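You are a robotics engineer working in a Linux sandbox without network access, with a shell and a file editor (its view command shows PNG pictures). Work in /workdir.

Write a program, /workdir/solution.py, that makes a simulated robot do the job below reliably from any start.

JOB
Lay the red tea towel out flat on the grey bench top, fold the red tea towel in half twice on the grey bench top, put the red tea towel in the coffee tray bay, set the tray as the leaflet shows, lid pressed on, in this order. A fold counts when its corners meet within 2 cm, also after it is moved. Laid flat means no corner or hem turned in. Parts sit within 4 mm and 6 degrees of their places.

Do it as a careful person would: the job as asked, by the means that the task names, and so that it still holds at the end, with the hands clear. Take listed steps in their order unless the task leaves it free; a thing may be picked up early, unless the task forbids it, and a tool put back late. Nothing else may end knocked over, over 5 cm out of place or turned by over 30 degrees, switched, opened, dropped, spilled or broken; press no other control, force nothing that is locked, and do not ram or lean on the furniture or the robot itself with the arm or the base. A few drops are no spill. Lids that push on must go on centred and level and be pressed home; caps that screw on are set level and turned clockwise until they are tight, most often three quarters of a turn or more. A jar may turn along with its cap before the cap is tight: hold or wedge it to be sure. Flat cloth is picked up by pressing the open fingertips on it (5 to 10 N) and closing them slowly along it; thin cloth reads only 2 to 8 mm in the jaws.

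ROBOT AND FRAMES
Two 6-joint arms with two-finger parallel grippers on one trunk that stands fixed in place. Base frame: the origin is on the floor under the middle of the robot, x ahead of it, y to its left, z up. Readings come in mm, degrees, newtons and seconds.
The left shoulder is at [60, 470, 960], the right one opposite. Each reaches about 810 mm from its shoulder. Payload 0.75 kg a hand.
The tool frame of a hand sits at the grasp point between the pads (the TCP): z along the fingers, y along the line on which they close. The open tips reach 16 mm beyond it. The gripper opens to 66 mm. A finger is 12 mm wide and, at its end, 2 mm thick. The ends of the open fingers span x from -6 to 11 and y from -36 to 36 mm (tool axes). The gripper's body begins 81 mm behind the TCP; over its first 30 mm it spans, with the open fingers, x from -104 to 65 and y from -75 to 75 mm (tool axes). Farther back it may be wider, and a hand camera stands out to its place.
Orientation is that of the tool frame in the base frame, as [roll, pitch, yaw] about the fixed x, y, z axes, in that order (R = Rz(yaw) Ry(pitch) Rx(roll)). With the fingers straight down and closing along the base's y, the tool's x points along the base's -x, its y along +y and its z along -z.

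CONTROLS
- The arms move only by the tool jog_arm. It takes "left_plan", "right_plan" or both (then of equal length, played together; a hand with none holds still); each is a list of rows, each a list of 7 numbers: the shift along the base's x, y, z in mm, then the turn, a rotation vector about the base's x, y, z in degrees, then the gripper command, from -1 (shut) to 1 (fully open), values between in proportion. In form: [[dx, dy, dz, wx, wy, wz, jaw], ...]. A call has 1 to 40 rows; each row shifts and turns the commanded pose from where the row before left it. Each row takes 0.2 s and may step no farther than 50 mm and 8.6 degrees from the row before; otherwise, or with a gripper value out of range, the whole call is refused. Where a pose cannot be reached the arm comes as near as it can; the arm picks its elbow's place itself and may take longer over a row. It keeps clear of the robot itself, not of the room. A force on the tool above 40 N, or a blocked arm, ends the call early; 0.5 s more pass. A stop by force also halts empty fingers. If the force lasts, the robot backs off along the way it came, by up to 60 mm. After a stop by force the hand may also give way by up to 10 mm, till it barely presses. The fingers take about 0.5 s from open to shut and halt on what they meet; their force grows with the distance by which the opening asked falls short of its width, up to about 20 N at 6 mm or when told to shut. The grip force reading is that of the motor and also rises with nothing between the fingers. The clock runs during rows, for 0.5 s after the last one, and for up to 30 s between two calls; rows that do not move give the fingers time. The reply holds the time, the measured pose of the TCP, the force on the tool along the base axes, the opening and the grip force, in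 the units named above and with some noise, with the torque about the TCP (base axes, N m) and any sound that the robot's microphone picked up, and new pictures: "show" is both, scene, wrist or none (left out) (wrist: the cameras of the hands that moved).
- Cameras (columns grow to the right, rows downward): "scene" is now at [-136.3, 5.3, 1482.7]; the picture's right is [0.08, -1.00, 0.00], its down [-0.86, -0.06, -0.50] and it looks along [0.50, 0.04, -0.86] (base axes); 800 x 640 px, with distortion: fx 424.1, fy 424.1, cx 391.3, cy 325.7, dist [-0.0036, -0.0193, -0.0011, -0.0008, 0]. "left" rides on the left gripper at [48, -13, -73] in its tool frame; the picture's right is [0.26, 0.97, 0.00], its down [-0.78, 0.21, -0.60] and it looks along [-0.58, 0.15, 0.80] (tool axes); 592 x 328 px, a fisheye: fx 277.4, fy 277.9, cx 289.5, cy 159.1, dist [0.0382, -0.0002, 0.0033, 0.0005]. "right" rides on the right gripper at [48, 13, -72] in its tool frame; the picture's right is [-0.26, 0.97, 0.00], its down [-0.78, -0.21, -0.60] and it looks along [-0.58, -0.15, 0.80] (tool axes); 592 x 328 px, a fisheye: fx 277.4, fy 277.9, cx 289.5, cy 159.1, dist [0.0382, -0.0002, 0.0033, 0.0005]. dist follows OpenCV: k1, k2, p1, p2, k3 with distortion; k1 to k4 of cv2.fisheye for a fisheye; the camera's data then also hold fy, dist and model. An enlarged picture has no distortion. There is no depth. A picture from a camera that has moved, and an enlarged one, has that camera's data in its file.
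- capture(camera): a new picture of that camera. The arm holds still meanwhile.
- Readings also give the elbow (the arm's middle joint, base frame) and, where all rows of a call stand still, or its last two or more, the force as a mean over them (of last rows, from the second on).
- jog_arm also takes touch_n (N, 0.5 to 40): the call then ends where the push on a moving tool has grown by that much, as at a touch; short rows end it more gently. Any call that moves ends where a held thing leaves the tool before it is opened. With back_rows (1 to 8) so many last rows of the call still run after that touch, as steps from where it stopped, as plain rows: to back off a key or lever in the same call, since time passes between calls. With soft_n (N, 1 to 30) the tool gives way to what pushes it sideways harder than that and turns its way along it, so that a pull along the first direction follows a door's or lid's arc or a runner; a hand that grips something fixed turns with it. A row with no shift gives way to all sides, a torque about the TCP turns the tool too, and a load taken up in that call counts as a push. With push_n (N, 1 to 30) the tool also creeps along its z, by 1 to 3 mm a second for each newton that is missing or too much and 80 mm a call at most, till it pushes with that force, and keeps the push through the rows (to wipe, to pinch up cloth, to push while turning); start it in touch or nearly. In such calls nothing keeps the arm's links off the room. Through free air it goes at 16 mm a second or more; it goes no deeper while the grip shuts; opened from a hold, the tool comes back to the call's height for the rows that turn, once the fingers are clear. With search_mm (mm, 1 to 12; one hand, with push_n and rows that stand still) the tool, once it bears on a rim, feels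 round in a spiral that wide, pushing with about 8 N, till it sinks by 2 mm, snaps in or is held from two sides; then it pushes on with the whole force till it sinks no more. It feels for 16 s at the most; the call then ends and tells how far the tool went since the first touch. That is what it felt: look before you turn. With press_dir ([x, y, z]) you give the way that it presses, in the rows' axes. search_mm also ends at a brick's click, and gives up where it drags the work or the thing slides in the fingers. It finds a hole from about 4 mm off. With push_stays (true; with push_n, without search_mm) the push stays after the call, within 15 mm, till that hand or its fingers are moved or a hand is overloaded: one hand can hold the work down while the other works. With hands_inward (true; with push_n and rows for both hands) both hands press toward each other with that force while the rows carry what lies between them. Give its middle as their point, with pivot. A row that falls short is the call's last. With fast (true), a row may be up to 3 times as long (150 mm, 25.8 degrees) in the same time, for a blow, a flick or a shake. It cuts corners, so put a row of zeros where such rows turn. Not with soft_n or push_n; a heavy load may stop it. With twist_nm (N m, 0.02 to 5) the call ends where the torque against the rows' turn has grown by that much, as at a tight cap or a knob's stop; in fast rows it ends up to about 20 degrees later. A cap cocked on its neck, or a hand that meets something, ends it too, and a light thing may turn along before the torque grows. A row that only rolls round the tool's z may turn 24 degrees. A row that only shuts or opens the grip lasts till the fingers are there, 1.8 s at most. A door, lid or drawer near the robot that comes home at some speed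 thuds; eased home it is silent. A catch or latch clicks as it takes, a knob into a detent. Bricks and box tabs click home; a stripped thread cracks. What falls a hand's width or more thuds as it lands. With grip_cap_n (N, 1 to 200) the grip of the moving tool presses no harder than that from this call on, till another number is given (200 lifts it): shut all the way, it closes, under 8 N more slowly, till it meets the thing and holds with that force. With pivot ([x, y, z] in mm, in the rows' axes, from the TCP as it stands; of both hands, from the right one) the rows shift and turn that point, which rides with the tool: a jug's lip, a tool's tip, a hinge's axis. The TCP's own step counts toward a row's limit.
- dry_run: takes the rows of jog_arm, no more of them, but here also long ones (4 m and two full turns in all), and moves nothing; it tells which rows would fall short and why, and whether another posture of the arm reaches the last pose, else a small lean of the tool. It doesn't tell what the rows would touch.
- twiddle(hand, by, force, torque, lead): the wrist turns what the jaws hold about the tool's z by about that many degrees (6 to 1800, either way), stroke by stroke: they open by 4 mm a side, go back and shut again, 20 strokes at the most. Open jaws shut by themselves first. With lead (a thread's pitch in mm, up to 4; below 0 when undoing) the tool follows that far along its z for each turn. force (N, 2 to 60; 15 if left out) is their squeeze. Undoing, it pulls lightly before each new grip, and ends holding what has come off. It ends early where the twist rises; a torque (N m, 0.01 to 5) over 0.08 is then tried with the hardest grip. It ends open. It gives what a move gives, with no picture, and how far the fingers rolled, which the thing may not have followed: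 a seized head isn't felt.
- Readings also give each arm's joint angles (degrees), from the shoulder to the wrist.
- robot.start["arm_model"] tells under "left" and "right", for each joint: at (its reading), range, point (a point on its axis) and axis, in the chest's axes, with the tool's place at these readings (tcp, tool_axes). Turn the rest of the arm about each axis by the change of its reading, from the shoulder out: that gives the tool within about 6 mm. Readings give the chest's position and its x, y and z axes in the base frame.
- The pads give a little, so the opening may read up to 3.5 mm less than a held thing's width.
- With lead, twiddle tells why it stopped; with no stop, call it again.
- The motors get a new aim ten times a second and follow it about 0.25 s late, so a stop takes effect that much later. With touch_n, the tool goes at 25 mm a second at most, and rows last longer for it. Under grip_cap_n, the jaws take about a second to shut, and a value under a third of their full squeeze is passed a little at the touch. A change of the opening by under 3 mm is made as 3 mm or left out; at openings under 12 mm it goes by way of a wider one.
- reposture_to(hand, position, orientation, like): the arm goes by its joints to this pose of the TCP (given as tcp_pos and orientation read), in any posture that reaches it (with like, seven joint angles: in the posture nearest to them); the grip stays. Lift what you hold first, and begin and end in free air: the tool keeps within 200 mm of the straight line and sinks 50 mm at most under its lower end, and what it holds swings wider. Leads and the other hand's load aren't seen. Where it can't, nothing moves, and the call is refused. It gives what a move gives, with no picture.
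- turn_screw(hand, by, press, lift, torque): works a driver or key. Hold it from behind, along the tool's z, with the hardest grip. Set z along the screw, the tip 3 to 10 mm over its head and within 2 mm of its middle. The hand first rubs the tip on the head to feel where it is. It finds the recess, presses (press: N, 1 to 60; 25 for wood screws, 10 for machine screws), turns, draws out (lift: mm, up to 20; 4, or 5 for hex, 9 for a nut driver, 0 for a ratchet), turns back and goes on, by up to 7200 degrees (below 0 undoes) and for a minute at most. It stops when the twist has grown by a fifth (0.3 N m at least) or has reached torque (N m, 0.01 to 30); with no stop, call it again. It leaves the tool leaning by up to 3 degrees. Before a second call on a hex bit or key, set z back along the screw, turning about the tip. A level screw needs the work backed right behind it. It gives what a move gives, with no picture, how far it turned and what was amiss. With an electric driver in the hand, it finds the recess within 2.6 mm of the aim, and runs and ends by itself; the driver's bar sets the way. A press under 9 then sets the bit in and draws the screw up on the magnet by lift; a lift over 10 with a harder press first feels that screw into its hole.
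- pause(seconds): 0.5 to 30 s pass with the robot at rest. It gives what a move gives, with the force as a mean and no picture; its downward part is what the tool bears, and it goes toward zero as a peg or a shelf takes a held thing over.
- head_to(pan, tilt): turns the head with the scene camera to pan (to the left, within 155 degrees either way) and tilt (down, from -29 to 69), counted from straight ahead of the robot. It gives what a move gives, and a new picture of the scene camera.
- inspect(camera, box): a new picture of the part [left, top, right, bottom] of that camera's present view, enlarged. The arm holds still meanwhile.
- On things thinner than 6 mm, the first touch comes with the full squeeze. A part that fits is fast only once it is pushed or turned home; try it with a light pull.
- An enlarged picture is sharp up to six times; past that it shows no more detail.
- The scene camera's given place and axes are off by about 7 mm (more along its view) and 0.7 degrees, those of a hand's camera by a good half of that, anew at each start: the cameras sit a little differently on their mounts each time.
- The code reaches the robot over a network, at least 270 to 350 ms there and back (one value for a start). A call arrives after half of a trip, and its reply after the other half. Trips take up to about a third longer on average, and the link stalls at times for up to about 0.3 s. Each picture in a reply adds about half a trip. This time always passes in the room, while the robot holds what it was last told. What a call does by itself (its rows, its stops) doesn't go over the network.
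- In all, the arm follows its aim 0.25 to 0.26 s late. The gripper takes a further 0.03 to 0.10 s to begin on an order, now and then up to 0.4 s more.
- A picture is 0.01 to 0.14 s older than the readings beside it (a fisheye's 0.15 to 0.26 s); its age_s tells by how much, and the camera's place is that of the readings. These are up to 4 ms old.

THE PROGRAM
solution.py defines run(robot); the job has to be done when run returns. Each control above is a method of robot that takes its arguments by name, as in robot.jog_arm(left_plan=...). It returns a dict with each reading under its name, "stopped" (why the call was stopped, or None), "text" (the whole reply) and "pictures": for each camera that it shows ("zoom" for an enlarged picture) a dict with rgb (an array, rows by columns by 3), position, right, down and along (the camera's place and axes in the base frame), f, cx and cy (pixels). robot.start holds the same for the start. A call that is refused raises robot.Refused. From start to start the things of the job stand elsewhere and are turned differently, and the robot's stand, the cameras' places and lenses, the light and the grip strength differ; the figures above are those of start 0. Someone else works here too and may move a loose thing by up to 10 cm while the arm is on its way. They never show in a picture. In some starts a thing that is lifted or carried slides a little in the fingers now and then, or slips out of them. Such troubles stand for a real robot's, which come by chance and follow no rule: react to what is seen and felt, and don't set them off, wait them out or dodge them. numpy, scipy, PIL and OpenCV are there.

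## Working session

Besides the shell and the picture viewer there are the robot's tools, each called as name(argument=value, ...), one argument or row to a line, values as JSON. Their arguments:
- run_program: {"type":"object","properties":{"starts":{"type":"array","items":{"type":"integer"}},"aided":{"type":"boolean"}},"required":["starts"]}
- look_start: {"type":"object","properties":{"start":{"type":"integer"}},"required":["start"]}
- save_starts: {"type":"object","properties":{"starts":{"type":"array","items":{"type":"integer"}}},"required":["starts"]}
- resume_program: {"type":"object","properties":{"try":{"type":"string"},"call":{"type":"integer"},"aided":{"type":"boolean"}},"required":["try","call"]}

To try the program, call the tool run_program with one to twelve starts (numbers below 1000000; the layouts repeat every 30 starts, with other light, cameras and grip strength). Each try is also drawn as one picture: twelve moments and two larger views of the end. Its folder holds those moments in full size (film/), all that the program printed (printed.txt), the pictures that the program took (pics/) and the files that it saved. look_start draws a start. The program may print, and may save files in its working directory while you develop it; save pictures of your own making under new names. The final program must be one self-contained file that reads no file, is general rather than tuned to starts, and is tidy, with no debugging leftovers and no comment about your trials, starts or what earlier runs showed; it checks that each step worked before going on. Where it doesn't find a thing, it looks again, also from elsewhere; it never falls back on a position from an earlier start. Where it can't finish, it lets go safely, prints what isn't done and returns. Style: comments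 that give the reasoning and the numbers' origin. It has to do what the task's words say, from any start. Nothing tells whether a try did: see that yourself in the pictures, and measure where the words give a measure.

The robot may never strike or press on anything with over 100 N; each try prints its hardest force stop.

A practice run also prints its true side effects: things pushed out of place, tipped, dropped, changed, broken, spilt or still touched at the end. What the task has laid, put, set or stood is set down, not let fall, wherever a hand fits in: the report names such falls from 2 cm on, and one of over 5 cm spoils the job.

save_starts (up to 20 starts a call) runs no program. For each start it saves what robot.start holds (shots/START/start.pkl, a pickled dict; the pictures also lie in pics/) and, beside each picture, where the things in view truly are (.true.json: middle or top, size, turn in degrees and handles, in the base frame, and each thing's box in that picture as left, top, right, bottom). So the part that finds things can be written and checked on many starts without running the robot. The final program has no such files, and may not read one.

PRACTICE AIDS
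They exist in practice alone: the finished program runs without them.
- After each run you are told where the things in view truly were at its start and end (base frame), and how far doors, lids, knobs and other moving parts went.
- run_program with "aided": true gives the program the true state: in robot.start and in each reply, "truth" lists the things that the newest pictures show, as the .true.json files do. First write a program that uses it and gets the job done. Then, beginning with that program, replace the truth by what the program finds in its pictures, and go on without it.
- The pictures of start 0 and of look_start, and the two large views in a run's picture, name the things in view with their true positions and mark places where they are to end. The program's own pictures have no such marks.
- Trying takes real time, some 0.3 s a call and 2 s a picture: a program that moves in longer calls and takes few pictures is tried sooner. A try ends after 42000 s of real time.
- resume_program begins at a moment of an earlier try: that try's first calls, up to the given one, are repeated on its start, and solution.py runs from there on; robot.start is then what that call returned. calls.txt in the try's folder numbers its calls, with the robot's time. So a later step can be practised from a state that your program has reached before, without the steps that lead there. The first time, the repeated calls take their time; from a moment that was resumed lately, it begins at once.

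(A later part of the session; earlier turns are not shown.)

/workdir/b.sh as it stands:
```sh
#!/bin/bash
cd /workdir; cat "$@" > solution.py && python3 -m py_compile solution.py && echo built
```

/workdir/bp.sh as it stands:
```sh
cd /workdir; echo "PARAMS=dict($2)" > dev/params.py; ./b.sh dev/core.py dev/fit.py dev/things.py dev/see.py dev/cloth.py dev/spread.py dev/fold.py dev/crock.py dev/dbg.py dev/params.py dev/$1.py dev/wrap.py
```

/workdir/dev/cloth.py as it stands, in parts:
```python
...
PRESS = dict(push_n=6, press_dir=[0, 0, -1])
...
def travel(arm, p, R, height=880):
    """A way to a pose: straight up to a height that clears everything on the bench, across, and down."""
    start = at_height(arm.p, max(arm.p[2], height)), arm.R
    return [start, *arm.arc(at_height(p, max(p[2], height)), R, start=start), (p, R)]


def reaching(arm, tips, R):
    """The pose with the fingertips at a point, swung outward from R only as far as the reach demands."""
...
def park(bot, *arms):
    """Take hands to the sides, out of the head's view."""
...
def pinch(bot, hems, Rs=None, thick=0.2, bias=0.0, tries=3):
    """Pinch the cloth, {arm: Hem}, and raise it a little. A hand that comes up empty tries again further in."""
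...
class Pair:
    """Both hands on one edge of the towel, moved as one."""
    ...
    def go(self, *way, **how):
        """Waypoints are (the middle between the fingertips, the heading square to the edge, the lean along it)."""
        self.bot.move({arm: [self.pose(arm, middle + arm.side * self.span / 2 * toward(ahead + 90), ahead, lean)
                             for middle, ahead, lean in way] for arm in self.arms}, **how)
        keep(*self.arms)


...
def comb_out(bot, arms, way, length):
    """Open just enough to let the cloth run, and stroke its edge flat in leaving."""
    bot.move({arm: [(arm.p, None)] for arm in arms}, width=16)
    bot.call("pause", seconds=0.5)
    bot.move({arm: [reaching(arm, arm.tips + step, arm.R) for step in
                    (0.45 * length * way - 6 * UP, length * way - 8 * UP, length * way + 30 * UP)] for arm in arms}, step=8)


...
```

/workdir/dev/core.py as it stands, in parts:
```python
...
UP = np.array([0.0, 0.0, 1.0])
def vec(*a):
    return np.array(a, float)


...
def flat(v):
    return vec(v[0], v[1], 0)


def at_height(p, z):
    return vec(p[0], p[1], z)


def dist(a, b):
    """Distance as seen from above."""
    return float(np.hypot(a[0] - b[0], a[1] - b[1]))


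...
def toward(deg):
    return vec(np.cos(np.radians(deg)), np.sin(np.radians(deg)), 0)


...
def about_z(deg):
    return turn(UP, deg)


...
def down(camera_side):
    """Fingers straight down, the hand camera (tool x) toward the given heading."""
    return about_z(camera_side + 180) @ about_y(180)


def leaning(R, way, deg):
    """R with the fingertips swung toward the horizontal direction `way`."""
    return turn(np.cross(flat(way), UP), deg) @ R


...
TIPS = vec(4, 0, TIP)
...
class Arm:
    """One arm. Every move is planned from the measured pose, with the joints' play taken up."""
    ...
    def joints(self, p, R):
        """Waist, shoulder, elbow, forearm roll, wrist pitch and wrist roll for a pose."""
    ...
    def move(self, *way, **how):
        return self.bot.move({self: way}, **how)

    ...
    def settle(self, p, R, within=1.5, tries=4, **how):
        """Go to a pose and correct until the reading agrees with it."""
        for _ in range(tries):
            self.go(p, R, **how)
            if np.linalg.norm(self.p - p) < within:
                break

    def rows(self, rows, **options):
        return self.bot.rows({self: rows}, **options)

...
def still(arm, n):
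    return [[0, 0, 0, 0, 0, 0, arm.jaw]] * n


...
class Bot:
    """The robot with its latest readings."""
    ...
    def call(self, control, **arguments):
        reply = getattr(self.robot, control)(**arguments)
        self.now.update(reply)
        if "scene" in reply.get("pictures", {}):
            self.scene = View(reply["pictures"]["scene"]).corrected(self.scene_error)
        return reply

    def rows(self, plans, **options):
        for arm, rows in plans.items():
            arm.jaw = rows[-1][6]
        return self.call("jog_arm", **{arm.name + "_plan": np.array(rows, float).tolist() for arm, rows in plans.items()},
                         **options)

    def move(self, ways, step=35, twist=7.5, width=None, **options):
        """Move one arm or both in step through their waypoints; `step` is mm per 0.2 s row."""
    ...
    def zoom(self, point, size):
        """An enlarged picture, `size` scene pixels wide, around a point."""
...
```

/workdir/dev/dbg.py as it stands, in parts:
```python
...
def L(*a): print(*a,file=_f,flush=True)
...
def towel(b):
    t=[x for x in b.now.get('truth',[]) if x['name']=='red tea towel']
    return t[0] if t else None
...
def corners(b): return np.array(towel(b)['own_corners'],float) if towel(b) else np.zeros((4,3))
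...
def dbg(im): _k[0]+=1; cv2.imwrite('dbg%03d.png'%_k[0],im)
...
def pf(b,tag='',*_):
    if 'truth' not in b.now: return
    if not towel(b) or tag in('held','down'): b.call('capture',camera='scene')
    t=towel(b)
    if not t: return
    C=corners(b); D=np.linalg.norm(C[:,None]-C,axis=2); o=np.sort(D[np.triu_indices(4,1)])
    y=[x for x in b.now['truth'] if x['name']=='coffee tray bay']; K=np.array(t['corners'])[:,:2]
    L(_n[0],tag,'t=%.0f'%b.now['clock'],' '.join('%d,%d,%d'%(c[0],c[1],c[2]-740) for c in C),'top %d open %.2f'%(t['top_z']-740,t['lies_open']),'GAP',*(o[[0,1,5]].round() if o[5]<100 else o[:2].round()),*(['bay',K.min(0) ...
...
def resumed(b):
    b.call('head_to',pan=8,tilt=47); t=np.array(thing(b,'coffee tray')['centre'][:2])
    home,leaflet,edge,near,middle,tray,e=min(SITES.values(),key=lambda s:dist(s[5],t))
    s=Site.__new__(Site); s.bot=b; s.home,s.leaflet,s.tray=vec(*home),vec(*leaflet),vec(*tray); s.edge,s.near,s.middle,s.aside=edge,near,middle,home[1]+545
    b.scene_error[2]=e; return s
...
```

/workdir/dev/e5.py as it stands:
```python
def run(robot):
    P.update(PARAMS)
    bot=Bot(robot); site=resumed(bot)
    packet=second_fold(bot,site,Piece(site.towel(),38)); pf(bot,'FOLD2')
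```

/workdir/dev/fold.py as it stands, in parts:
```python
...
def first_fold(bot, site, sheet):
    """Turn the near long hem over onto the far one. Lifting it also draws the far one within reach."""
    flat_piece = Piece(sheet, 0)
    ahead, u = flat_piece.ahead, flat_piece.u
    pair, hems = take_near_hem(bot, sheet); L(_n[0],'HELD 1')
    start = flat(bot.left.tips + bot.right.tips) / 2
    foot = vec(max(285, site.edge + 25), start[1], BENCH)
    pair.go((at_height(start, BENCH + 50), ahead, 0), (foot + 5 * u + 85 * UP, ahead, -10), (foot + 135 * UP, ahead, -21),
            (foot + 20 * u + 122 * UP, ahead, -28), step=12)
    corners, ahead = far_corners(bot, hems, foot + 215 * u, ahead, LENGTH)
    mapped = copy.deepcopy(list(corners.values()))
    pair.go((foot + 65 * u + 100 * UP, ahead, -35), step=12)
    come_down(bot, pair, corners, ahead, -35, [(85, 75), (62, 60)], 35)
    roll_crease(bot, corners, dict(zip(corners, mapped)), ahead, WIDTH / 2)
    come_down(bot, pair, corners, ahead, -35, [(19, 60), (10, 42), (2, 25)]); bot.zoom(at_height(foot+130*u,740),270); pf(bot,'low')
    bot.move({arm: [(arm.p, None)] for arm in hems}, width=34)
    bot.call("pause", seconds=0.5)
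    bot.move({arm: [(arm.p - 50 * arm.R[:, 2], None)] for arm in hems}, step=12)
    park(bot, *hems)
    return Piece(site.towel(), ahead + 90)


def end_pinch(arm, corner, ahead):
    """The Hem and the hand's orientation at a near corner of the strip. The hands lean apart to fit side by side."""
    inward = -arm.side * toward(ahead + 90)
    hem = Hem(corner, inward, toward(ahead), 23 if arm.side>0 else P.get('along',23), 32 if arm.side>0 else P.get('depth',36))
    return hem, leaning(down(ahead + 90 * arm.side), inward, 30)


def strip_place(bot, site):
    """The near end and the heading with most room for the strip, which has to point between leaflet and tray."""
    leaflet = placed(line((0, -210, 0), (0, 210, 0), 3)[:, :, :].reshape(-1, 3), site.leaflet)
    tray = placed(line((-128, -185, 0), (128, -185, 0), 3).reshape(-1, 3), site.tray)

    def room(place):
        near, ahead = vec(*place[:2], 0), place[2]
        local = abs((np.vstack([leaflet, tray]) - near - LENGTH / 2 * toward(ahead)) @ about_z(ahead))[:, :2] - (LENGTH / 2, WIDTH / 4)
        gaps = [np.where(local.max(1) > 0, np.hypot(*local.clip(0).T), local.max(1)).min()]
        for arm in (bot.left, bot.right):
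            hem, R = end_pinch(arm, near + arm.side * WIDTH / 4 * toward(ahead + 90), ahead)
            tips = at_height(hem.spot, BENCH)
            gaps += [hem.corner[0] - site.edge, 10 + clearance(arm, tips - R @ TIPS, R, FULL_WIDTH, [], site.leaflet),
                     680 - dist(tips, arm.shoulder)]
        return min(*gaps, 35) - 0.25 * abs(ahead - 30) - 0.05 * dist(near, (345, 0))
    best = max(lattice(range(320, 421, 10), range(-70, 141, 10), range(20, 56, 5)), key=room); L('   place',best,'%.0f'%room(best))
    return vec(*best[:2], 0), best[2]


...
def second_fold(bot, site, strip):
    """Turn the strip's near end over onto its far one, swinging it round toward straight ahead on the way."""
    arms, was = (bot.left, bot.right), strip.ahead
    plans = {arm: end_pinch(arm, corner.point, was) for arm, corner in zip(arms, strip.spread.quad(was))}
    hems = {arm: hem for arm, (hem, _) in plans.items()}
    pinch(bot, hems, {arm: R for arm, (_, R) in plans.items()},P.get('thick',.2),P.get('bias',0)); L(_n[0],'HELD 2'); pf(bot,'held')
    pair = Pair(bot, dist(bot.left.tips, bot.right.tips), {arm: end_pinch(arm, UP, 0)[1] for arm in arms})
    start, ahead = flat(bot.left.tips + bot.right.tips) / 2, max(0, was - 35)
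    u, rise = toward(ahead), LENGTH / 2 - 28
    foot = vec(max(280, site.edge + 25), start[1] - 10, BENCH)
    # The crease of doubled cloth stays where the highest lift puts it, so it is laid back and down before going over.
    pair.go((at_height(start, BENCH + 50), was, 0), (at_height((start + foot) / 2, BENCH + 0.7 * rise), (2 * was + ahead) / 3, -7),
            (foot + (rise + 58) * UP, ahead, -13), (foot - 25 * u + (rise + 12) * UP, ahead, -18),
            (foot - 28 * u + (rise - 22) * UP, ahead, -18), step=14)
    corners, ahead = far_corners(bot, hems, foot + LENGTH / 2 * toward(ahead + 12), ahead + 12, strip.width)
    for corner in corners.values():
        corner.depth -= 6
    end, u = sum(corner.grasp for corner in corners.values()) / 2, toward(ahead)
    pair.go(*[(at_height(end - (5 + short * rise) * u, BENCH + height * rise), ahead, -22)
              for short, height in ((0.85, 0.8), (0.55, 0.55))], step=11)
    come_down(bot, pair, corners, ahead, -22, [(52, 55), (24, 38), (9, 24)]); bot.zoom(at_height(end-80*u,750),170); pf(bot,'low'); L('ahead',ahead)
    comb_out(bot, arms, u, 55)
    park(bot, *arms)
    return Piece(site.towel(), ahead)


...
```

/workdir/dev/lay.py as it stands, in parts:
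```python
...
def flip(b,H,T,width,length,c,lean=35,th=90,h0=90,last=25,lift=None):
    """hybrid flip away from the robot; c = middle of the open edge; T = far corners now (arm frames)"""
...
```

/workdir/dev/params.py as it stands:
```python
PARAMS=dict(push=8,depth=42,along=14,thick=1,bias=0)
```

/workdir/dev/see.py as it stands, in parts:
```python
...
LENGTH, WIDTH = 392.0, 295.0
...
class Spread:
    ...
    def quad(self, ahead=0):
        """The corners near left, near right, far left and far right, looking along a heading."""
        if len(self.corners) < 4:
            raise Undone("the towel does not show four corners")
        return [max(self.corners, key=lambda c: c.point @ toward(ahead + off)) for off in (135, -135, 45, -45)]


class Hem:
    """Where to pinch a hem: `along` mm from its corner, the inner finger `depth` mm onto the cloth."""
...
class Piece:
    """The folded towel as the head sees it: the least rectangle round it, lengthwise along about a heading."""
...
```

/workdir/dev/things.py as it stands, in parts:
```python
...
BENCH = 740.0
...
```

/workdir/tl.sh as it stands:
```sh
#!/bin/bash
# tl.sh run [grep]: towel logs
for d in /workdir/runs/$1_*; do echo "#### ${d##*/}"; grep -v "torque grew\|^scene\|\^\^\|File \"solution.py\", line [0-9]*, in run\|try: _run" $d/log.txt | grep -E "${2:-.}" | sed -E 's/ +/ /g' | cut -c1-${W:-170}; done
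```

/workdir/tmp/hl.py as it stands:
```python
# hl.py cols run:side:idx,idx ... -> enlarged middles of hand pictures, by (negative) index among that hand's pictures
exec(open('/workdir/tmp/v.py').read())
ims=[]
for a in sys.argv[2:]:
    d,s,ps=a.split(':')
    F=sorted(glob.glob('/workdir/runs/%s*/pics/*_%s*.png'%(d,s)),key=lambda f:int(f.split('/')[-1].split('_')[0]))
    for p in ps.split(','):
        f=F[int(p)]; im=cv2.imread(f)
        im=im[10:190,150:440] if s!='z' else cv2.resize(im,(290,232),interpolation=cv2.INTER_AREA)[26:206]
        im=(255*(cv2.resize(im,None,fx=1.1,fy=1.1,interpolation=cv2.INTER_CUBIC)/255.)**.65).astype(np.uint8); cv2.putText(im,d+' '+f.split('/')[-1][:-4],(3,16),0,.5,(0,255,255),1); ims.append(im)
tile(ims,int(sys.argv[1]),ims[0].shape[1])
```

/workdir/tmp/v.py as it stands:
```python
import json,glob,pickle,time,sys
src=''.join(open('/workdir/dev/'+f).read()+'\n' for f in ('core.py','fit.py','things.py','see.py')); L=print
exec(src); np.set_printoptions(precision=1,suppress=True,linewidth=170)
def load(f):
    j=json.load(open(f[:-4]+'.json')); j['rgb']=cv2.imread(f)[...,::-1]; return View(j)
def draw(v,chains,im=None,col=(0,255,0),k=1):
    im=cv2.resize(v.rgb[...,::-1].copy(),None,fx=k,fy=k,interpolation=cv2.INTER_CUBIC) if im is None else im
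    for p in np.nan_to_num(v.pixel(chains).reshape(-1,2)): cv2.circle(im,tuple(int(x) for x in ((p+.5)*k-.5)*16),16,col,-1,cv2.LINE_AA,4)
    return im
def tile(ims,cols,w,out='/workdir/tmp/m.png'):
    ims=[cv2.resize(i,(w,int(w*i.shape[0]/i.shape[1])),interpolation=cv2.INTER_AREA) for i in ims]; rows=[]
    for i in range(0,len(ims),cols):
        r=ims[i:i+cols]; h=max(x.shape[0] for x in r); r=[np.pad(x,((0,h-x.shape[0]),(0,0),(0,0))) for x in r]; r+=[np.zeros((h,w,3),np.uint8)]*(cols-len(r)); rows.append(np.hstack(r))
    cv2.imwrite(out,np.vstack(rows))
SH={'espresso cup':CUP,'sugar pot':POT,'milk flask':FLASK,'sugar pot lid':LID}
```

```bash
cd /workdir && ./tl.sh 102; python3 tmp/hl.py 4 102:r:2,3,4,5 102:z:1,2,3
```

```text
#### 102_start9
 piece [505.9 99.4] 30 403 x 149 fill 0.978
 l shift [-3.8 2.4] [8.3 3.7] level 3.3 z 741 off [0.6 0.3 0.1]
 r shift [ -5.6 -16.1] [3.1 0.7] level 0.5 z 739 off [-0. 0.6 0.1]
27 pinched [2.8, 1.6] [(2.5, 27.9), (1.2, 27.7)]
 HOLD l d32 w 2.5 f 28
 HOLD r d42 w 1.2 f 28 (8 6 9) (-17 -27 -3)
29 HELD 2
30 held t=435 695,137,1 402,-52,18 360,-46,19 696,136,3 top 37 open 0.48 GAP 2.0 42.0
 31 left hand out of reach, approached as far as the arm can: row 1 (row 1: the arm can't take that pose from this posture; short by 7.0 mm and 
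 end 0.30 [436.4 52.2] 34 guess off [-35.3 14.8]
 aim [ 6.5 26.1] [ 9.9 21.1]
 aim [16.6 11.2] [17.1 10.4]
 lean [-18.8 -28.7] [ 7.6 35.1]
41 low t=453 571,75,1 469,5,31 414,92,9 571,73,2 top 45 open 0.32 GAP 2.0 105.0
ahead 34
 piece [438.5 70.9] 34 239 x 156 fill 0.947
47 FOLD2 t=471 571,75,1 487,26,4 414,93,3 571,73,2 top 27 open 0.32 GAP 2.0 96.0
```

View /workdir/tmp/m.png

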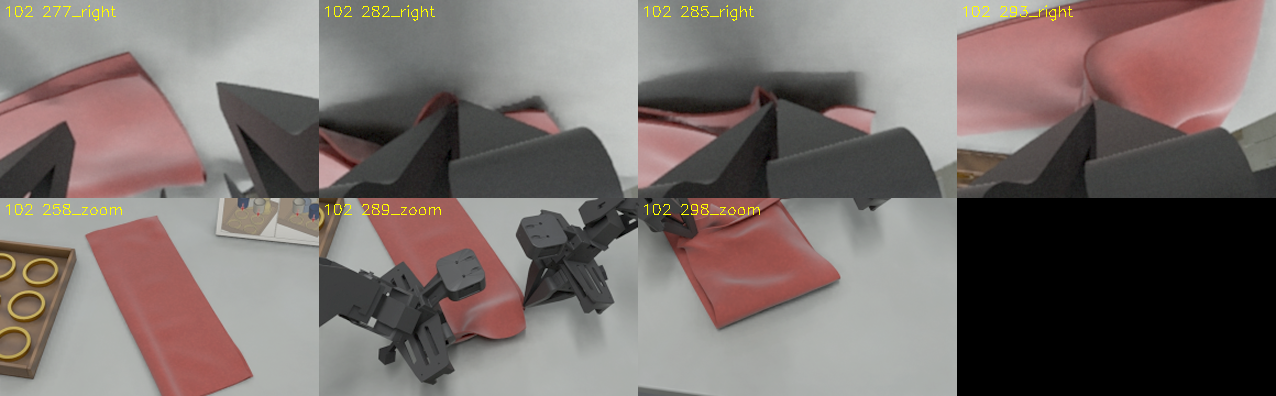

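```bash
cd /workdir && grep -n "out of reach" runs/102_start9/log.txt; python3 - <<'E'
exec(open('/workdir/tmp/v.py').read())
exec(open('/workdir/dev/cloth.py').read())
class B: now={'left_gripper_width':0,'right_gripper_width':0}
l=Arm(B,'left'); r=Arm(B,'right')
for f in sorted(glob.glob('/workdir/runs/102_start9/pics/*_left.json'))+sorted(glob.glob('/workdir/runs/088_start9/pics/2[89]*_left.json')):
    j=json.load(open(f)); A=np.column_stack([j['right'],j['down'],j['along']]); T=np.column_stack([[0.26,0.97,0],[-0.78,0.21,-0.60],[-0.58,0.15,0.80]]); U,_,V=np.linalg.svd(A@np.linalg.inv(T)); R=U@V; p=np.array(j['position'])-R@vec(48,-13,-73)
    print(f[14:],p,l.joints(p,R))
E
```

```text
11:    31 left hand out of reach, approached as far as the arm can: row 1 (row 1: the arm can't take that pose from this posture; short by 7.0 mm and 
102_start9/pics/260_left.json [314.9  51.4 799.9] [-54.4  28.1 110.3 -40.6  16.2  40. ]
102_start9/pics/261_left.json [314.9  51.4 799.7] [-54.4  28.1 110.3 -40.5  16.3  40. ]
102_start9/pics/273_left.json [311.2  58.1 769.3] [-60.5  31.2 113.7  47.8   6.1 -48.7]
102_start9/pics/281_left.json [337.5  49.2 757.8] [ -58.6   35.3  111.4  116.7    5.7 -113. ]
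102_start9/pics/284_left.json [335.5  62.9 766.4] [-58.   32.6 112.8  74.5   5.4 -70.8]
102_start9/pics/292_left.json [344.2  56.2 809.6] [-46.4  30.1 106.7 -60.   27.5  54.8]
102_start9/pics/295_left.json [374.8 101.  789.9] [-38.6  32.2 108.1 -63.3  31.   65.1]
088_start9/pics/281_left.json [336.   62.4 770.6] [ -56.6   31.9  113.8  106.6    1.7 -102. ]
088_start9/pics/289_left.json [407.9 104.6 809. ] [-33.3  37.4  92.4 -47.8  50.6  67.8]
088_start9/pics/292_left.json [441.6 106.3 793. ] [-30.9  43.6  83.8 -46.1  53.9  67.3]
088_start9/pics/295_left.json [455.1 111.3 777.7] [-29.6  46.7  81.1 -46.1  54.   68. ]
```

```bash
cd /workdir && python3 - <<'E'
exec(open('/workdir/tmp/v.py').read())
exec(open('/workdir/dev/cloth.py').read())
class B: now={'left_gripper_width':0,'right_gripper_width':0}
l=Arm(B,'left'); r=Arm(B,'right')
for near,ah in (((340,0),30),((340,-60),30),((370,-60),20),((340,60),45),((380,100),45),((340,-100),40),((400,0),30)):
    o=''
    for lean in (30,24,18,12):
        tips=vec(*near,740)+50*toward(ah+90)+15*toward(ah); R=leaning(down(ah+90),toward(ah-90),lean)
        o+='  %d:%.0f'%(lean,min(l.joints(tips-leaning(R,toward(ah),t)@TIPS,leaning(R,toward(ah),t))[4] for t in range(-9,7,3)))
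    print(near,ah,o)
E
grep -h "place\|piece" runs/09[45]*/log.txt
```

```text
(340, 0) 30   30:6  24:16  18:25  12:35
(340, -60) 30   30:13  24:23  18:33  12:44
(370, -60) 20   30:15  24:25  18:35  12:46
(340, 60) 45   30:3  24:8  18:17  12:27
(380, 100) 45   30:3  24:8  18:18  12:27
(340, -100) 40   30:16  24:26  18:37  12:47
(400, 0) 30   30:10  24:20  18:30  12:40
   piece [444.    2.8] 5  298 x 397 fill 0.972
   piece [429.9   9.9] 94  397 x 152 fill 0.963
   place [340.   0.  30.] 35
   piece [505.9  99.4] 30  403 x 149 fill 0.978
   piece [434.  82.] 3  296 x 399 fill 0.969
   piece [422.3  90.1] 93  399 x 150 fill 0.963
   place [360.  30.  45.] 30
   piece [492.8 161.6] 46  403 x 149 fill 0.974
```

```bash
cd /workdir && python3 - <<'E'
p='dev/fold.py'; s=open(p).read()
s=s.replace("23 if arm.side>0 else P.get('along',23), 32 if arm.side>0 else P.get('depth',36))","23 if arm.side>0 else P.get('along',23), P.get('depth',36))")
s=s.replace("return hem, leaning(down(ahead + 90 * arm.side), inward, 30)","return hem, leaning(down(ahead + 90 * arm.side), inward, 30 - 10 * arm.side)")
s=s.replace("u, rise = toward(ahead), LENGTH / 2 - 28","u, rise = toward(ahead), LENGTH / 2 - hems[bot.right].depth + 6")
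open(p,'w').write(s)
E
./bp.sh e5 "push=8,depth=50,along=25,thick=1,bias=0"
```

```text
built
```

resume_program(
  try="runs/094_start9",
  call=214,
  aided=true,
)

```text
start 9: the program ran to its end; ended at 467 s after 46 calls; force stops 0; side effects: none; picture: runs/103_start9/film.png
truly, at the start (base frame, mm): red tea towel middle [477.0, 296.0, 763.0], its own corners [[499.0, 344.0, 741.0], [571.0, 237.0, 761.0], [451.0, 289.0, 802.0], [436.0, 391.0, 741.0]], 27% lying open; grey bench top top [625.0, 10.0, 740.0], turned -90.0 degrees; coffee tray bay top [445.0, -17.0, 745.0], turned -90.0 degrees; espresso cup middle [315.0, -348.0, 777.0], turned -90.0 degrees; espresso cup middle [399.0, -348.0, 777.0], turned -90.0 degrees; espresso cup middle [323.0, -441.0, 777.0], turned -73.0 degrees; espresso cup middle [447.0, -428.0, 777.0], turned 95.0 degrees; sugar pot middle [483.0, -348.0, 779.0], turned -90.0 degrees; milk flask middle [546.0, -363.0, 786.0], turned 88.0 degrees; sugar pot lid middle [545.0, -440.0, 762.0], turned -10.0 degrees; coffee tray middle [445.0, -100.0, 755.0], turned -90.0 degrees; crockery board middle [435.0, -390.0, 744.0], turned -90.0 degrees
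truly, at the end (base frame, mm): red tea towel middle [402.0, 38.0, 746.0], its own corners [[507.0, 0.0, 741.0], [444.0, -4.0, 759.0], [492.0, 13.0, 785.0], [508.0, -2.0, 743.0]], 26% lying open; grey bench top top [625.0, 10.0, 740.0], turned -90.0 degrees; coffee tray bay top [449.0, 530.0, 745.0], turned -91.0 degrees; espresso cup middle [315.0, -348.0, 777.0], turned -90.0 degrees; espresso cup middle [399.0, -348.0, 777.0], turned -90.0 degrees; espresso cup middle [323.0, -441.0, 777.0], turned -73.0 degrees; espresso cup middle [447.0, -428.0, 777.0], turned 95.0 degrees; sugar pot middle [483.0, -348.0, 779.0], turned -90.0 degrees; milk flask middle [546.0, -363.0, 786.0], turned 88.0 degrees; sugar pot lid middle [545.0, -440.0, 762.0], turned -10.0 degrees; coffee tray middle [447.0, 446.0, 755.0], turned -91.0 degrees; crockery board middle [435.0, -390.0, 744.0], turned -90.0 degrees
```

```bash
cd /workdir && ./tl.sh 103; python3 tmp/hl.py 4 103:r:2,3,4,6 103:l:4 103:z:1,2,3
```

```text
#### 103_start9
 piece [505.9 99.4] 30 403 x 149 fill 0.978
 l shift [-2.4 2.1] [5.5 4.4] level 2.0 z 739 off [ 0.4 -0.1 0.2]
 r shift [ -8. -14.] [4.3 2.5] level 0.5 z 740 off [-1.4 0. -0.5]
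26 pinched [2.8, 8.3] [(2.8, 28.2), (3.2, 22.5)]
 HOLD l d50 w 2.8 f 28
 HOLD r d50 w 3.2 f 22 (13 7 16) (8 5 18)
28 HELD 2
29 held t=434 698,135,1 410,-44,21 407,-43,26 699,134,3 top 53 open 0.46 GAP 2.0 6.0
 end 0.43 [490.7 72.4] 16 guess off [18.9 21. ]
 aim [-5.8 -1.7] [0. 0.]
 aim [1. 0.3] [-18.9 -6.5]
 lean [-20.1 -19.7] [11.2 53.1]
40 low t=454 507,0,1 451,-16,18 448,-16,20 508,-2,3 top 52 open 0.25 GAP 3.0 4.0 64.0
ahead 16
 43 right hand out of reach, approached as far as the arm can: row 6 (row 6: joint 6 at its end (1 is at the shoulder); short by 2.0 mm and 6.0 
 piece [412.5 47.6] 19 207 x 152 fill 0.942
46 FOLD2 t=466 507,0,1 444,-4,19 492,13,45 508,-2,3 top 45 open 0.26 GAP 3.0 47.0 66.0
```

View /workdir/tmp/m.png

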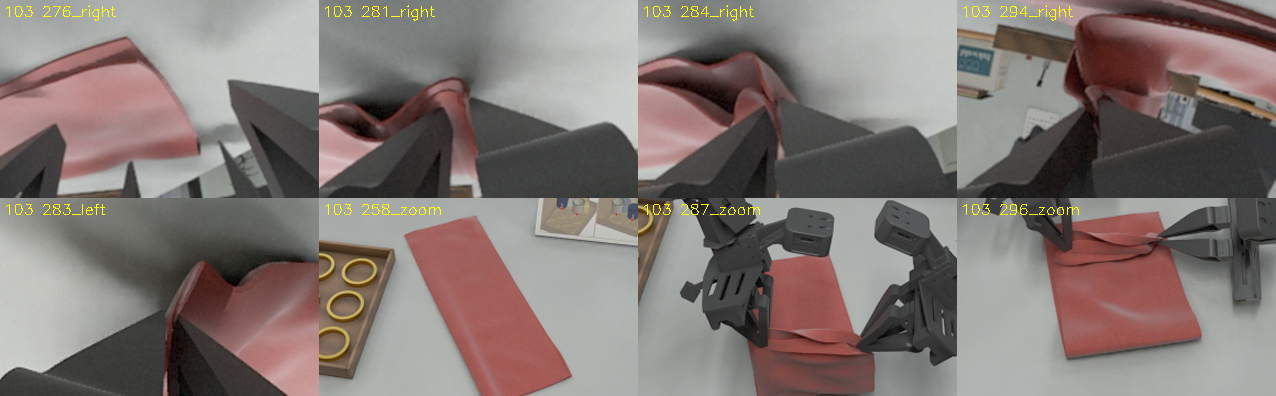

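```bash
cd /workdir
python3 - <<'E'
p='dev/fold.py'; s=open(p).read()
i=s.index("def end_pinch"); j=s.index("def strip_place")
s=s[:i]+'''def end_grip(arm, ahead, lean=30):
    """The hands lean apart, 60 degrees between them, to fit side by side at the strip's end."""
    return leaning(down(ahead + 90 * arm.side), -arm.side * toward(ahead + 90), lean)


def end_pinch(arm, corner, ahead):
    return Hem(corner, -arm.side * toward(ahead + 90), toward(ahead), 23, 32) if arm.side > 0 else Hem(corner, -arm.side * toward(ahead + 90), toward(ahead), P.get('along',25), P.get('depth',36))


def end_grips(bot, spot, ahead):
    """The left hand leans away from its own shoulder, and so less where that would straighten its wrist."""
    for lean in range(30, 15, -2):
        R = end_grip(bot.left, ahead, lean)
        if bot.left.joints(at_height(spot, BENCH) - R @ TIPS, R)[4] > 15:
            break
    return {bot.left: R, bot.right: end_grip(bot.right, ahead, 60 - lean)}


'''+s[j:]
s=s.replace("""            hem, R = end_pinch(arm, near + arm.side * WIDTH / 4 * toward(ahead + 90), ahead)
""","""            hem, R = end_pinch(arm, near + arm.side * WIDTH / 4 * toward(ahead + 90), ahead), end_grip(arm, ahead)
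""")
i=s.index("    plans = {arm: end_pinch(arm, corner.point"); j=s.index("    start, ahead = flat(bot.left.tips + bot.right.tips) / 2, max(0, was - 35)")
s=s[:i]+'''    hems = {arm: end_pinch(arm, corner.point, was) for arm, corner in zip(arms, strip.spread.quad(was))}
    pinch(bot, hems, end_grips(bot, hems[bot.left].spot, was),P.get('thick',.2),P.get('bias',0)); L(_n[0],'HELD 2'); pf(bot,'held')
    bot.move({arm: [(arm.p + 35 * UP, None)] for arm in arms}, step=14)
    pair = Pair(bot, dist(bot.left.tips, bot.right.tips), {arm: end_grip(arm, 0) for arm in arms})
'''+s[j:]
s=s.replace("pair.go((at_height(start, BENCH + 50), was, 0), (at_height((start + foot) / 2, BENCH + 0.7 * rise)","pair.go((at_height((start + foot) / 2, BENCH + 0.7 * rise)")
s=s.replace("u, rise = toward(ahead), LENGTH / 2 - hems[bot.right].depth + 6","u, rise = toward(ahead), LENGTH / 2 - 28")
s=s.replace("""    comb_out(bot, arms, u, 55)
    park(bot, *arms)
    return Piece(site.towel(), ahead)
""","""    let_down(bot, arms)
    return Piece(site.towel(), ahead)


def let_down(bot, arms):
    bot.move({arm: [(arm.p, None)] for arm in arms}, width=34)
    bot.call("pause", seconds=0.5)
    bot.move({arm: [(arm.p - 50 * arm.R[:, 2], None)] for arm in arms}, step=12)
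    park(bot, *arms)
""")
s=s.replace("""    bot.move({arm: [(arm.p, None)] for arm in hems}, width=34)
    bot.call("pause", seconds=0.5)
    bot.move({arm: [(arm.p - 50 * arm.R[:, 2], None)] for arm in hems}, step=12)
    park(bot, *hems)
    return Piece(site.towel(), ahead + 90)""","""    let_down(bot, hems)
    return Piece(site.towel(), ahead + 90)""")
open(p,'w').write(s)
p='dev/dbg.py'; s=open(p).read()
s+='''def uv(b,h,tag=''):
    if not towel(b): return
    C=corners(b); z=C[:,2]-740; C=(C-C[np.argmin(z+1e-3*np.arange(4))])@about_z(h); D=np.linalg.norm(C[:,None]-C,axis=2)
    L(_n[0],tag,'UV',*['(%.0f %.0f %.0f)'%(c[0],c[1],k) for c,k in zip(C,z)],'top %d MAX %.0f'%(towel(b)['top_z']-740,D.max()))
'''
open(p,'w').write(s)
open('dev/e5.py','w').write('''def run(robot):
    P.update(PARAMS)
    bot=Bot(robot); site=resumed(bot)
    packet=second_fold(bot,site,Piece(site.towel(),38)); uv(bot,packet.ahead,'FOLD2')
''')
E
./bp.sh e5 "push=8,depth=37,along=25,thick=1,bias=0"
```

```text
built
```

resume_program(
  try="runs/094_start9",
  call=214,
  aided=true,
)

```text
start 9: the program ran to its end; ended at 468 s after 49 calls; force stops 0; side effects: none; picture: runs/104_start9/film.png
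truly, at the start (base frame, mm): red tea towel middle [477.0, 296.0, 763.0], its own corners [[499.0, 344.0, 741.0], [571.0, 237.0, 761.0], [451.0, 289.0, 802.0], [436.0, 391.0, 741.0]], 27% lying open; grey bench top top [625.0, 10.0, 740.0], turned -90.0 degrees; coffee tray bay top [445.0, -17.0, 745.0], turned -90.0 degrees; espresso cup middle [315.0, -348.0, 777.0], turned -90.0 degrees; espresso cup middle [399.0, -348.0, 777.0], turned -90.0 degrees; espresso cup middle [323.0, -441.0, 777.0], turned -73.0 degrees; espresso cup middle [447.0, -428.0, 777.0], turned 95.0 degrees; sugar pot middle [483.0, -348.0, 779.0], turned -90.0 degrees; milk flask middle [546.0, -363.0, 786.0], turned 88.0 degrees; sugar pot lid middle [545.0, -440.0, 762.0], turned -10.0 degrees; coffee tray middle [445.0, -100.0, 755.0], turned -90.0 degrees; crockery board middle [435.0, -390.0, 744.0], turned -90.0 degrees
truly, at the end (base frame, mm): red tea towel middle [399.0, 37.0, 745.0], its own corners [[507.0, -1.0, 741.0], [495.0, 1.0, 752.0], [515.0, 10.0, 755.0], [508.0, -3.0, 743.0]], 26% lying open; grey bench top top [625.0, 10.0, 740.0], turned -90.0 degrees; coffee tray bay top [449.0, 530.0, 745.0], turned -91.0 degrees; espresso cup middle [315.0, -348.0, 777.0], turned -90.0 degrees; espresso cup middle [399.0, -348.0, 777.0], turned -90.0 degrees; espresso cup middle [323.0, -441.0, 777.0], turned -73.0 degrees; espresso cup middle [447.0, -428.0, 777.0], turned 95.0 degrees; sugar pot middle [483.0, -348.0, 779.0], turned -90.0 degrees; milk flask middle [546.0, -363.0, 786.0], turned 88.0 degrees; sugar pot lid middle [545.0, -440.0, 762.0], turned -10.0 degrees; coffee tray middle [447.0, 446.0, 755.0], turned -91.0 degrees; crockery board middle [435.0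, -390.0, 744.0], turned -90.0 degrees
```

resume_program(
  try="runs/095_start0",
  call=216,
  aided=true,
)

```text
start 0: the program ran to its end; ended at 491 s after 50 calls; force stops 0; side effects: none; picture: runs/105_start0/film.png
truly, at the start (base frame, mm): red tea towel middle [454.0, 464.0, 760.0], its own corners [[468.0, 531.0, 741.0], [540.0, 422.0, 748.0], [477.0, 410.0, 784.0], [369.0, 550.0, 741.0]], 27% lying open; grey bench top top [625.0, 160.0, 740.0], turned -90.0 degrees; coffee tray bay top [445.0, 133.0, 745.0], turned -90.0 degrees; espresso cup middle [314.0, -205.0, 777.0], turned -88.0 degrees; espresso cup middle [398.0, -202.0, 777.0], turned -88.0 degrees; espresso cup middle [584.0, -310.0, 777.0], turned 0.0 degrees; espresso cup middle [396.0, -332.0, 775.0], turned -52.0 degrees; sugar pot middle [482.0, -199.0, 779.0], turned -88.0 degrees; milk flask middle [617.0, -209.0, 782.0], turned -23.0 degrees; sugar pot lid middle [485.0, -283.0, 762.0], turned -88.0 degrees; coffee tray middle [445.0, 50.0, 755.0], turned -90.0 degrees
truly, at the end (base frame, mm): red tea towel middle [401.0, 76.0, 747.0], its own corners [[509.0, 31.0, 741.0], [488.0, 59.0, 767.0], [482.0, 50.0, 781.0], [503.0, 38.0, 744.0]], 25% lying open; grey bench top top [625.0, 160.0, 740.0], turned -90.0 degrees; coffee tray bay top [439.0, 674.0, 745.0], turned -97.0 degrees; espresso cup middle [314.0, -205.0, 777.0], turned -88.0 degrees; espresso cup middle [398.0, -202.0, 777.0], turned -88.0 degrees; espresso cup middle [584.0, -310.0, 777.0], turned 0.0 degrees; espresso cup middle [396.0, -332.0, 775.0], turned -52.0 degrees; sugar pot middle [482.0, -199.0, 779.0], turned -88.0 degrees; milk flask middle [617.0, -209.0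, 782.0], turned -23.0 degrees; sugar pot lid middle [485.0, -283.0, 762.0], turned -88.0 degrees; coffee tray middle [429.0, 591.0, 755.0], turned -97.0 degrees
```

```bash
cd /workdir; ./tl.sh 104; ./tl.sh 105; python3 tmp/hl.py 4 104:r:4 104:z:1,2,3 105:r:4 105:z:1,2,3
```

```text
#### 104_start9
 piece [505.9 99.4] 30 403 x 149 fill 0.978
 l shift [-2.9 2.9] [5. 5.3] level 2.7 z 740 off [-0.8 0.7 -0.7]
 r shift [ -8. -14.] [3.4 2. ] level 1.0 z 740 off [-0.6 0.3 -1.2]
28 pinched [2.8, 3.0] [(2.5, 13.5), (2.8, 9.3)]
 HOLD l d32 w 2.5 f 14
 HOLD r d37 w 2.8 f 9 (11 5 18) (-2 5 23)
30 HELD 2
31 held t=436 698,135,1 395,-49,17 391,-43,30 698,134,3 top 41 open 0.47 GAP 2.0 15.0
 end 0.61 [491.1 73.3] 17 guess off [19.4 28.9]
 aim [-4.5 -2.4] [-18.2 -8.7]
 aim [0. 0.] [-1.9 -0.6]
 lean [-18.5 -28.4] [ 5.7 42.3]
43 low t=456 507,-1,1 459,-11,35 457,-8,44 508,-2,2 top 44 open 0.26 GAP 2.0 10.0 66.0
ahead 17
 piece [407.2 46.5] 18 207 x 151 fill 0.944
49 FOLD2 UV (0 0 1) (-11 6 12) (11 8 15) (0 -2 3) top 23 MAX 22
#### 105_start0
 piece [492.8 161.6] 46 403 x 149 fill 0.974
 13 right hand out of reach, approached as far as the arm can: row 2 (row 2: joint 2 at its end (1 is at the shoulder); short by 8.0 mm and 0.0 
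 l shift [6.4 0.8] [-0.8 10.6] level -1.9 z 748 off [-0.3 1.1 0.6]
 r shift [2. 9.2] [10.6 -4.9] level 4.2 z 753 off [-1.1 -1.5 -1.9]
29 pinched [3.7, 3.4] [(2.7, 19.6), (3.0, 20.4)]
 HOLD l d32 w 2.7 f 20
 HOLD r d37 w 3.0 f 20 (-6 -4 8) (-11 -2 20)
31 HELD 2
32 held t=456 680,241,1 416,9,29 419,7,42 671,244,3 top 42 open 0.48 GAP 10.0 13.0
 end 0.35 [477.4 120.4] 24 guess off [16.3 5.2]
 aim [18. 1.6] [18.2 8.3]
 aim [-1. -2.6] [6.4 2.9]
 lean [-18.7 -28.6] [18.8 45.9]
44 low t=478 515,52,1 472,69,31 472,62,42 508,57,4 top 44 open 0.25 GAP 9.0 13.0 60.0
ahead 24.5
 piece [399.8 74.6] 20 191 x 153 fill 0.950
50 FOLD2 UV (0 0 1) (-10 34 27) (-19 27 41) (-3 9 4) top 41 MAX 52
```

View /workdir/tmp/m.png

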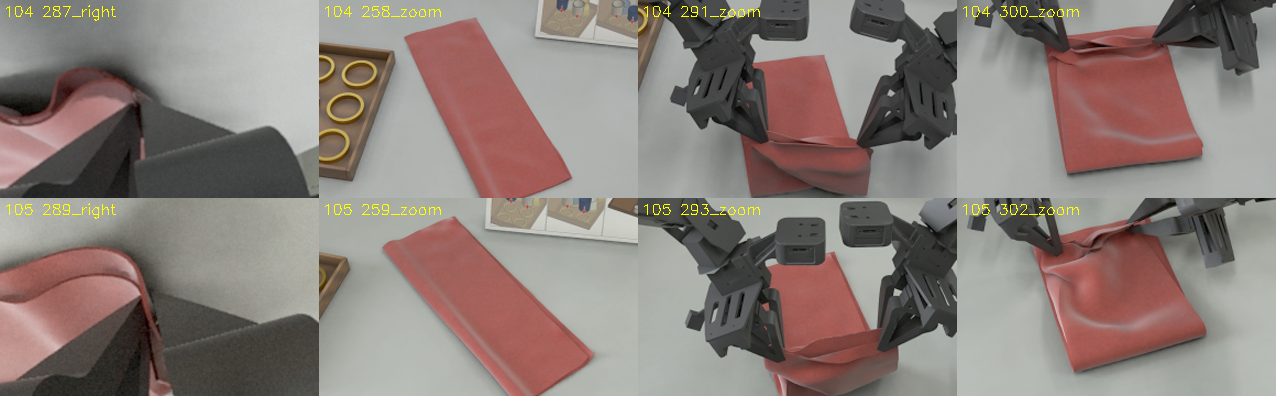

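```bash
cd /workdir && cat > dev/e6.py <<'E'
def run(robot):
    P.update(PARAMS)
    bot=Bot(robot); site=resumed(bot); k=Piece(site.towel(),15); uv(bot,k.ahead,'before'); arm=bot.right
    def pose(a,z):
        tips=at_height(k.middle+a*k.u-(k.width/2-P['inset'])*k.v,z); return reaching(arm,tips,leaning(down(k.ahead-90),k.u,-15))
    a0=-k.length/2
    arm.move(*travel(arm,*pose(a0-20,BENCH+40)),width=0,step=45); arm.go(*pose(a0-20,BENCH+14),step=10); arm.rows(still(arm,8),**dict(PRESS,push_n=3)); z=arm.tips[2]; L('touch',z)
    arm.go(*pose(a0-20,z+30),step=10); arm.settle(*pose(a0-15,z+P['h']),step=6)
    for a in np.linspace(a0+10,-a0+10,5):
        arm.go(*pose(a,z+P['h']),step=6); bot.zoom(at_height(k.middle,750),150); uv(bot,k.ahead,'z %.1f'%(arm.tips[2]-z))
    arm.go(arm.p+40*UP); park(bot,arm); k=Piece(site.towel(),15); uv(bot,k.ahead,'after')
E
./bp.sh e6 "h=8,inset=25"
```

```text
built
```

resume_program(
  try="runs/104_start9",
  call=263,
  aided=true,
)

```text
start 9: the program ran to its end; ended at 508 s after 23 calls; force stops 0; side effects: none; picture: runs/106_start9/film.png
truly, at the start (base frame, mm): red tea towel middle [477.0, 296.0, 763.0], its own corners [[499.0, 344.0, 741.0], [571.0, 237.0, 761.0], [451.0, 289.0, 802.0], [436.0, 391.0, 741.0]], 27% lying open; grey bench top top [625.0, 10.0, 740.0], turned -90.0 degrees; coffee tray bay top [445.0, -17.0, 745.0], turned -90.0 degrees; espresso cup middle [315.0, -348.0, 777.0], turned -90.0 degrees; espresso cup middle [399.0, -348.0, 777.0], turned -90.0 degrees; espresso cup middle [323.0, -441.0, 777.0], turned -73.0 degrees; espresso cup middle [447.0, -428.0, 777.0], turned 95.0 degrees; sugar pot middle [483.0, -348.0, 779.0], turned -90.0 degrees; milk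 flask middle [546.0, -363.0, 786.0], turned 88.0 degrees; sugar pot lid middle [545.0, -440.0, 762.0], turned -10.0 degrees; coffee tray middle [445.0, -100.0, 755.0], turned -90.0 degrees; crockery board middle [435.0, -390.0, 744.0], turned -90.0 degrees
truly, at the end (base frame, mm): red tea towel middle [485.0, 86.0, 745.0], its own corners [[588.0, 136.0, 741.0], [578.0, 129.0, 752.0], [585.0, 149.0, 755.0], [589.0, 135.0, 743.0]], 26% lying open; grey bench top top [625.0, 10.0, 740.0], turned -90.0 degrees; coffee tray bay top [449.0, 530.0, 745.0], turned -91.0 degrees; espresso cup middle [315.0, -348.0, 777.0], turned -90.0 degrees; espresso cup middle [399.0, -348.0, 777.0], turned -90.0 degrees; espresso cup middle [323.0, -441.0, 777.0], turned -73.0 degrees; espresso cup middle [447.0, -428.0, 777.0], turned 95.0 degrees; sugar pot middle [483.0, -348.0, 779.0], turned -90.0 degrees; milk flask middle [546.0, -363.0, 786.0], turned 88.0 degrees; sugar pot lid middle [545.0, -440.0, 762.0], turned -10.0 degrees; coffee tray middle [447.0, 446.0, 755.0], turned -91.0 degrees; crockery board middle [435.0, -390.0, 744.0], turned -90.0 degrees
```

```bash
cd /workdir; ./tl.sh 106; python3 tmp/hl.py 4 106:z:0,1,2,3,4,5,6
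```

```text
#### 106_start9
 piece [407.2 46.5] 18 207 x 151 fill 0.944
3 before UV (0 0 1) (-11 6 12) (11 8 15) (0 -2 3) top 23 MAX 22
touch 737.4382290049319
11 z 7.2 UV (0 0 1) (-10 5 12) (11 8 15) (0 -2 3) top 26 MAX 21
13 z 8.6 UV (0 0 1) (-12 3 12) (8 9 16) (0 -2 3) top 30 MAX 21
15 z 3.2 UV (0 0 1) (-11 1 12) (6 12 16) (1 -1 3) top 26 MAX 21
17 z 13.6 UV (0 0 1) (-11 -2 12) (3 13 16) (2 -2 3) top 35 MAX 21
19 z 6.8 UV (0 0 1) (-12 -3 12) (2 13 15) (1 -1 3) top 51 MAX 22
 piece [488.9 95.8] -23 162 x 196 fill 0.927
23 after UV (0 0 1) (-6 -10 12) (-8 11 15) (1 -1 3) top 29 MAX 21
```

View /workdir/tmp/m.png

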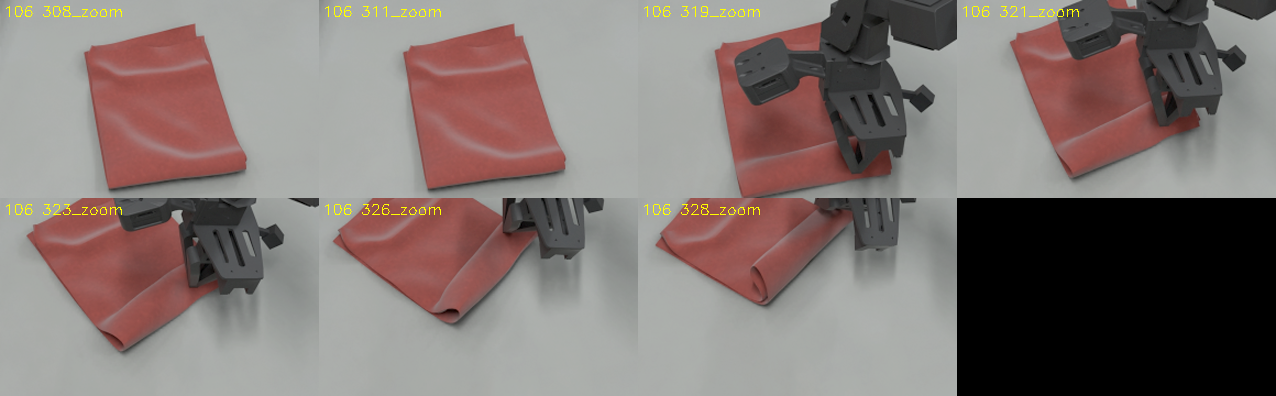

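```bash
cd /workdir
cat > dev/e7.py <<'E'
def run(robot):
    P.update(PARAMS)
    bot=Bot(robot); arms=bot.left,bot.right; h=P['h']; u=toward(h); bot.call('capture',camera='scene'); c=at_height((bot.left.tips+bot.right.tips)/2,750)
    def z(t): bot.zoom(c,120); uv(bot,h,t)
    z('low')
    if P.get('up'): bot.move({a:[(a.p+P['up']*UP,None)] for a in arms},step=8)
    bot.move({a:[(a.p,None)] for a in arms},width=P['w']); bot.call('pause',seconds=1); z('open')
    bot.move({a:[(a.p+25*u,None)] for a in arms},step=6); z('fwd')
    bot.move({a:[(a.p-50*a.R[:,2],None)] for a in arms},step=12); z('out')
E
./bp.sh e7 "h=16,w=60"
```

```text
built
```

resume_program(
  try="runs/103_start9",
  call=254,
  aided=true,
)

```text
start 9: the program ran to its end; ended at 465 s after 9 calls; force stops 0; side effects: none; picture: runs/107_start9/film.png
truly, at the start (base frame, mm): red tea towel middle [477.0, 296.0, 763.0], its own corners [[499.0, 344.0, 741.0], [571.0, 237.0, 761.0], [451.0, 289.0, 802.0], [436.0, 391.0, 741.0]], 27% lying open; grey bench top top [625.0, 10.0, 740.0], turned -90.0 degrees; coffee tray bay top [445.0, -17.0, 745.0], turned -90.0 degrees; espresso cup middle [315.0, -348.0, 777.0], turned -90.0 degrees; espresso cup middle [399.0, -348.0, 777.0], turned -90.0 degrees; espresso cup middle [323.0, -441.0, 777.0], turned -73.0 degrees; espresso cup middle [447.0, -428.0, 777.0], turned 95.0 degrees; sugar pot middle [483.0, -348.0, 779.0], turned -90.0 degrees; milk flask middle [546.0, -363.0, 786.0], turned 88.0 degrees; sugar pot lid middle [545.0, -440.0, 762.0], turned -10.0 degrees; coffee tray middle [445.0, -100.0, 755.0], turned -90.0 degrees; crockery board middle [435.0, -390.0, 744.0], turned -90.0 degrees
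truly, at the end (base frame, mm): red tea towel middle [402.0, 38.0, 746.0], its own corners [[517.0, 14.0, 741.0], [452.0, -7.0, 751.0], [448.0, -18.0, 755.0], [518.0, 13.0, 743.0]], 25% lying open; grey bench top top [625.0, 10.0, 740.0], turned -90.0 degrees; coffee tray bay top [449.0, 530.0, 745.0], turned -91.0 degrees; espresso cup middle [315.0, -348.0, 777.0], turned -90.0 degrees; espresso cup middle [399.0, -348.0, 777.0], turned -90.0 degrees; espresso cup middle [323.0, -441.0, 777.0], turned -73.0 degrees; espresso cup middle [447.0, -428.0, 777.0], turned 95.0 degrees; sugar pot middle [483.0, -348.0, 779.0], turned -90.0 degrees; milk flask middle [546.0, -363.0, 786.0], turned 88.0 degrees; sugar pot lid middle [545.0, -440.0, 762.0], turned -10.0 degrees; leaflet middle [763.0, -198.0, 873.0], turned -91.0 degrees; coffee tray middle [447.0, 446.0, 755.0], turned -91.0 degrees; crockery board middle [435.0, -390.0, 744.0], turned -90.0 degrees
```

```bash
cd /workdir; ./tl.sh 107; python3 tmp/hl.py 4 107:z:0,1,2,3
```

```text
#### 107_start9
2 low UV (0 0 1) (-58 0 18) (-61 1 20) (0 -2 3) top 52 MAX 64
5 open UV (0 0 1) (-73 6 11) (-81 -4 16) (-1 -2 3) top 35 MAX 83
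7 fwd UV (0 0 1) (-67 -3 11) (-74 -13 17) (0 -2 3) top 35 MAX 76
9 out UV (0 0 1) (-68 -2 11) (-75 -12 15) (1 -1 3) top 34 MAX 77
```

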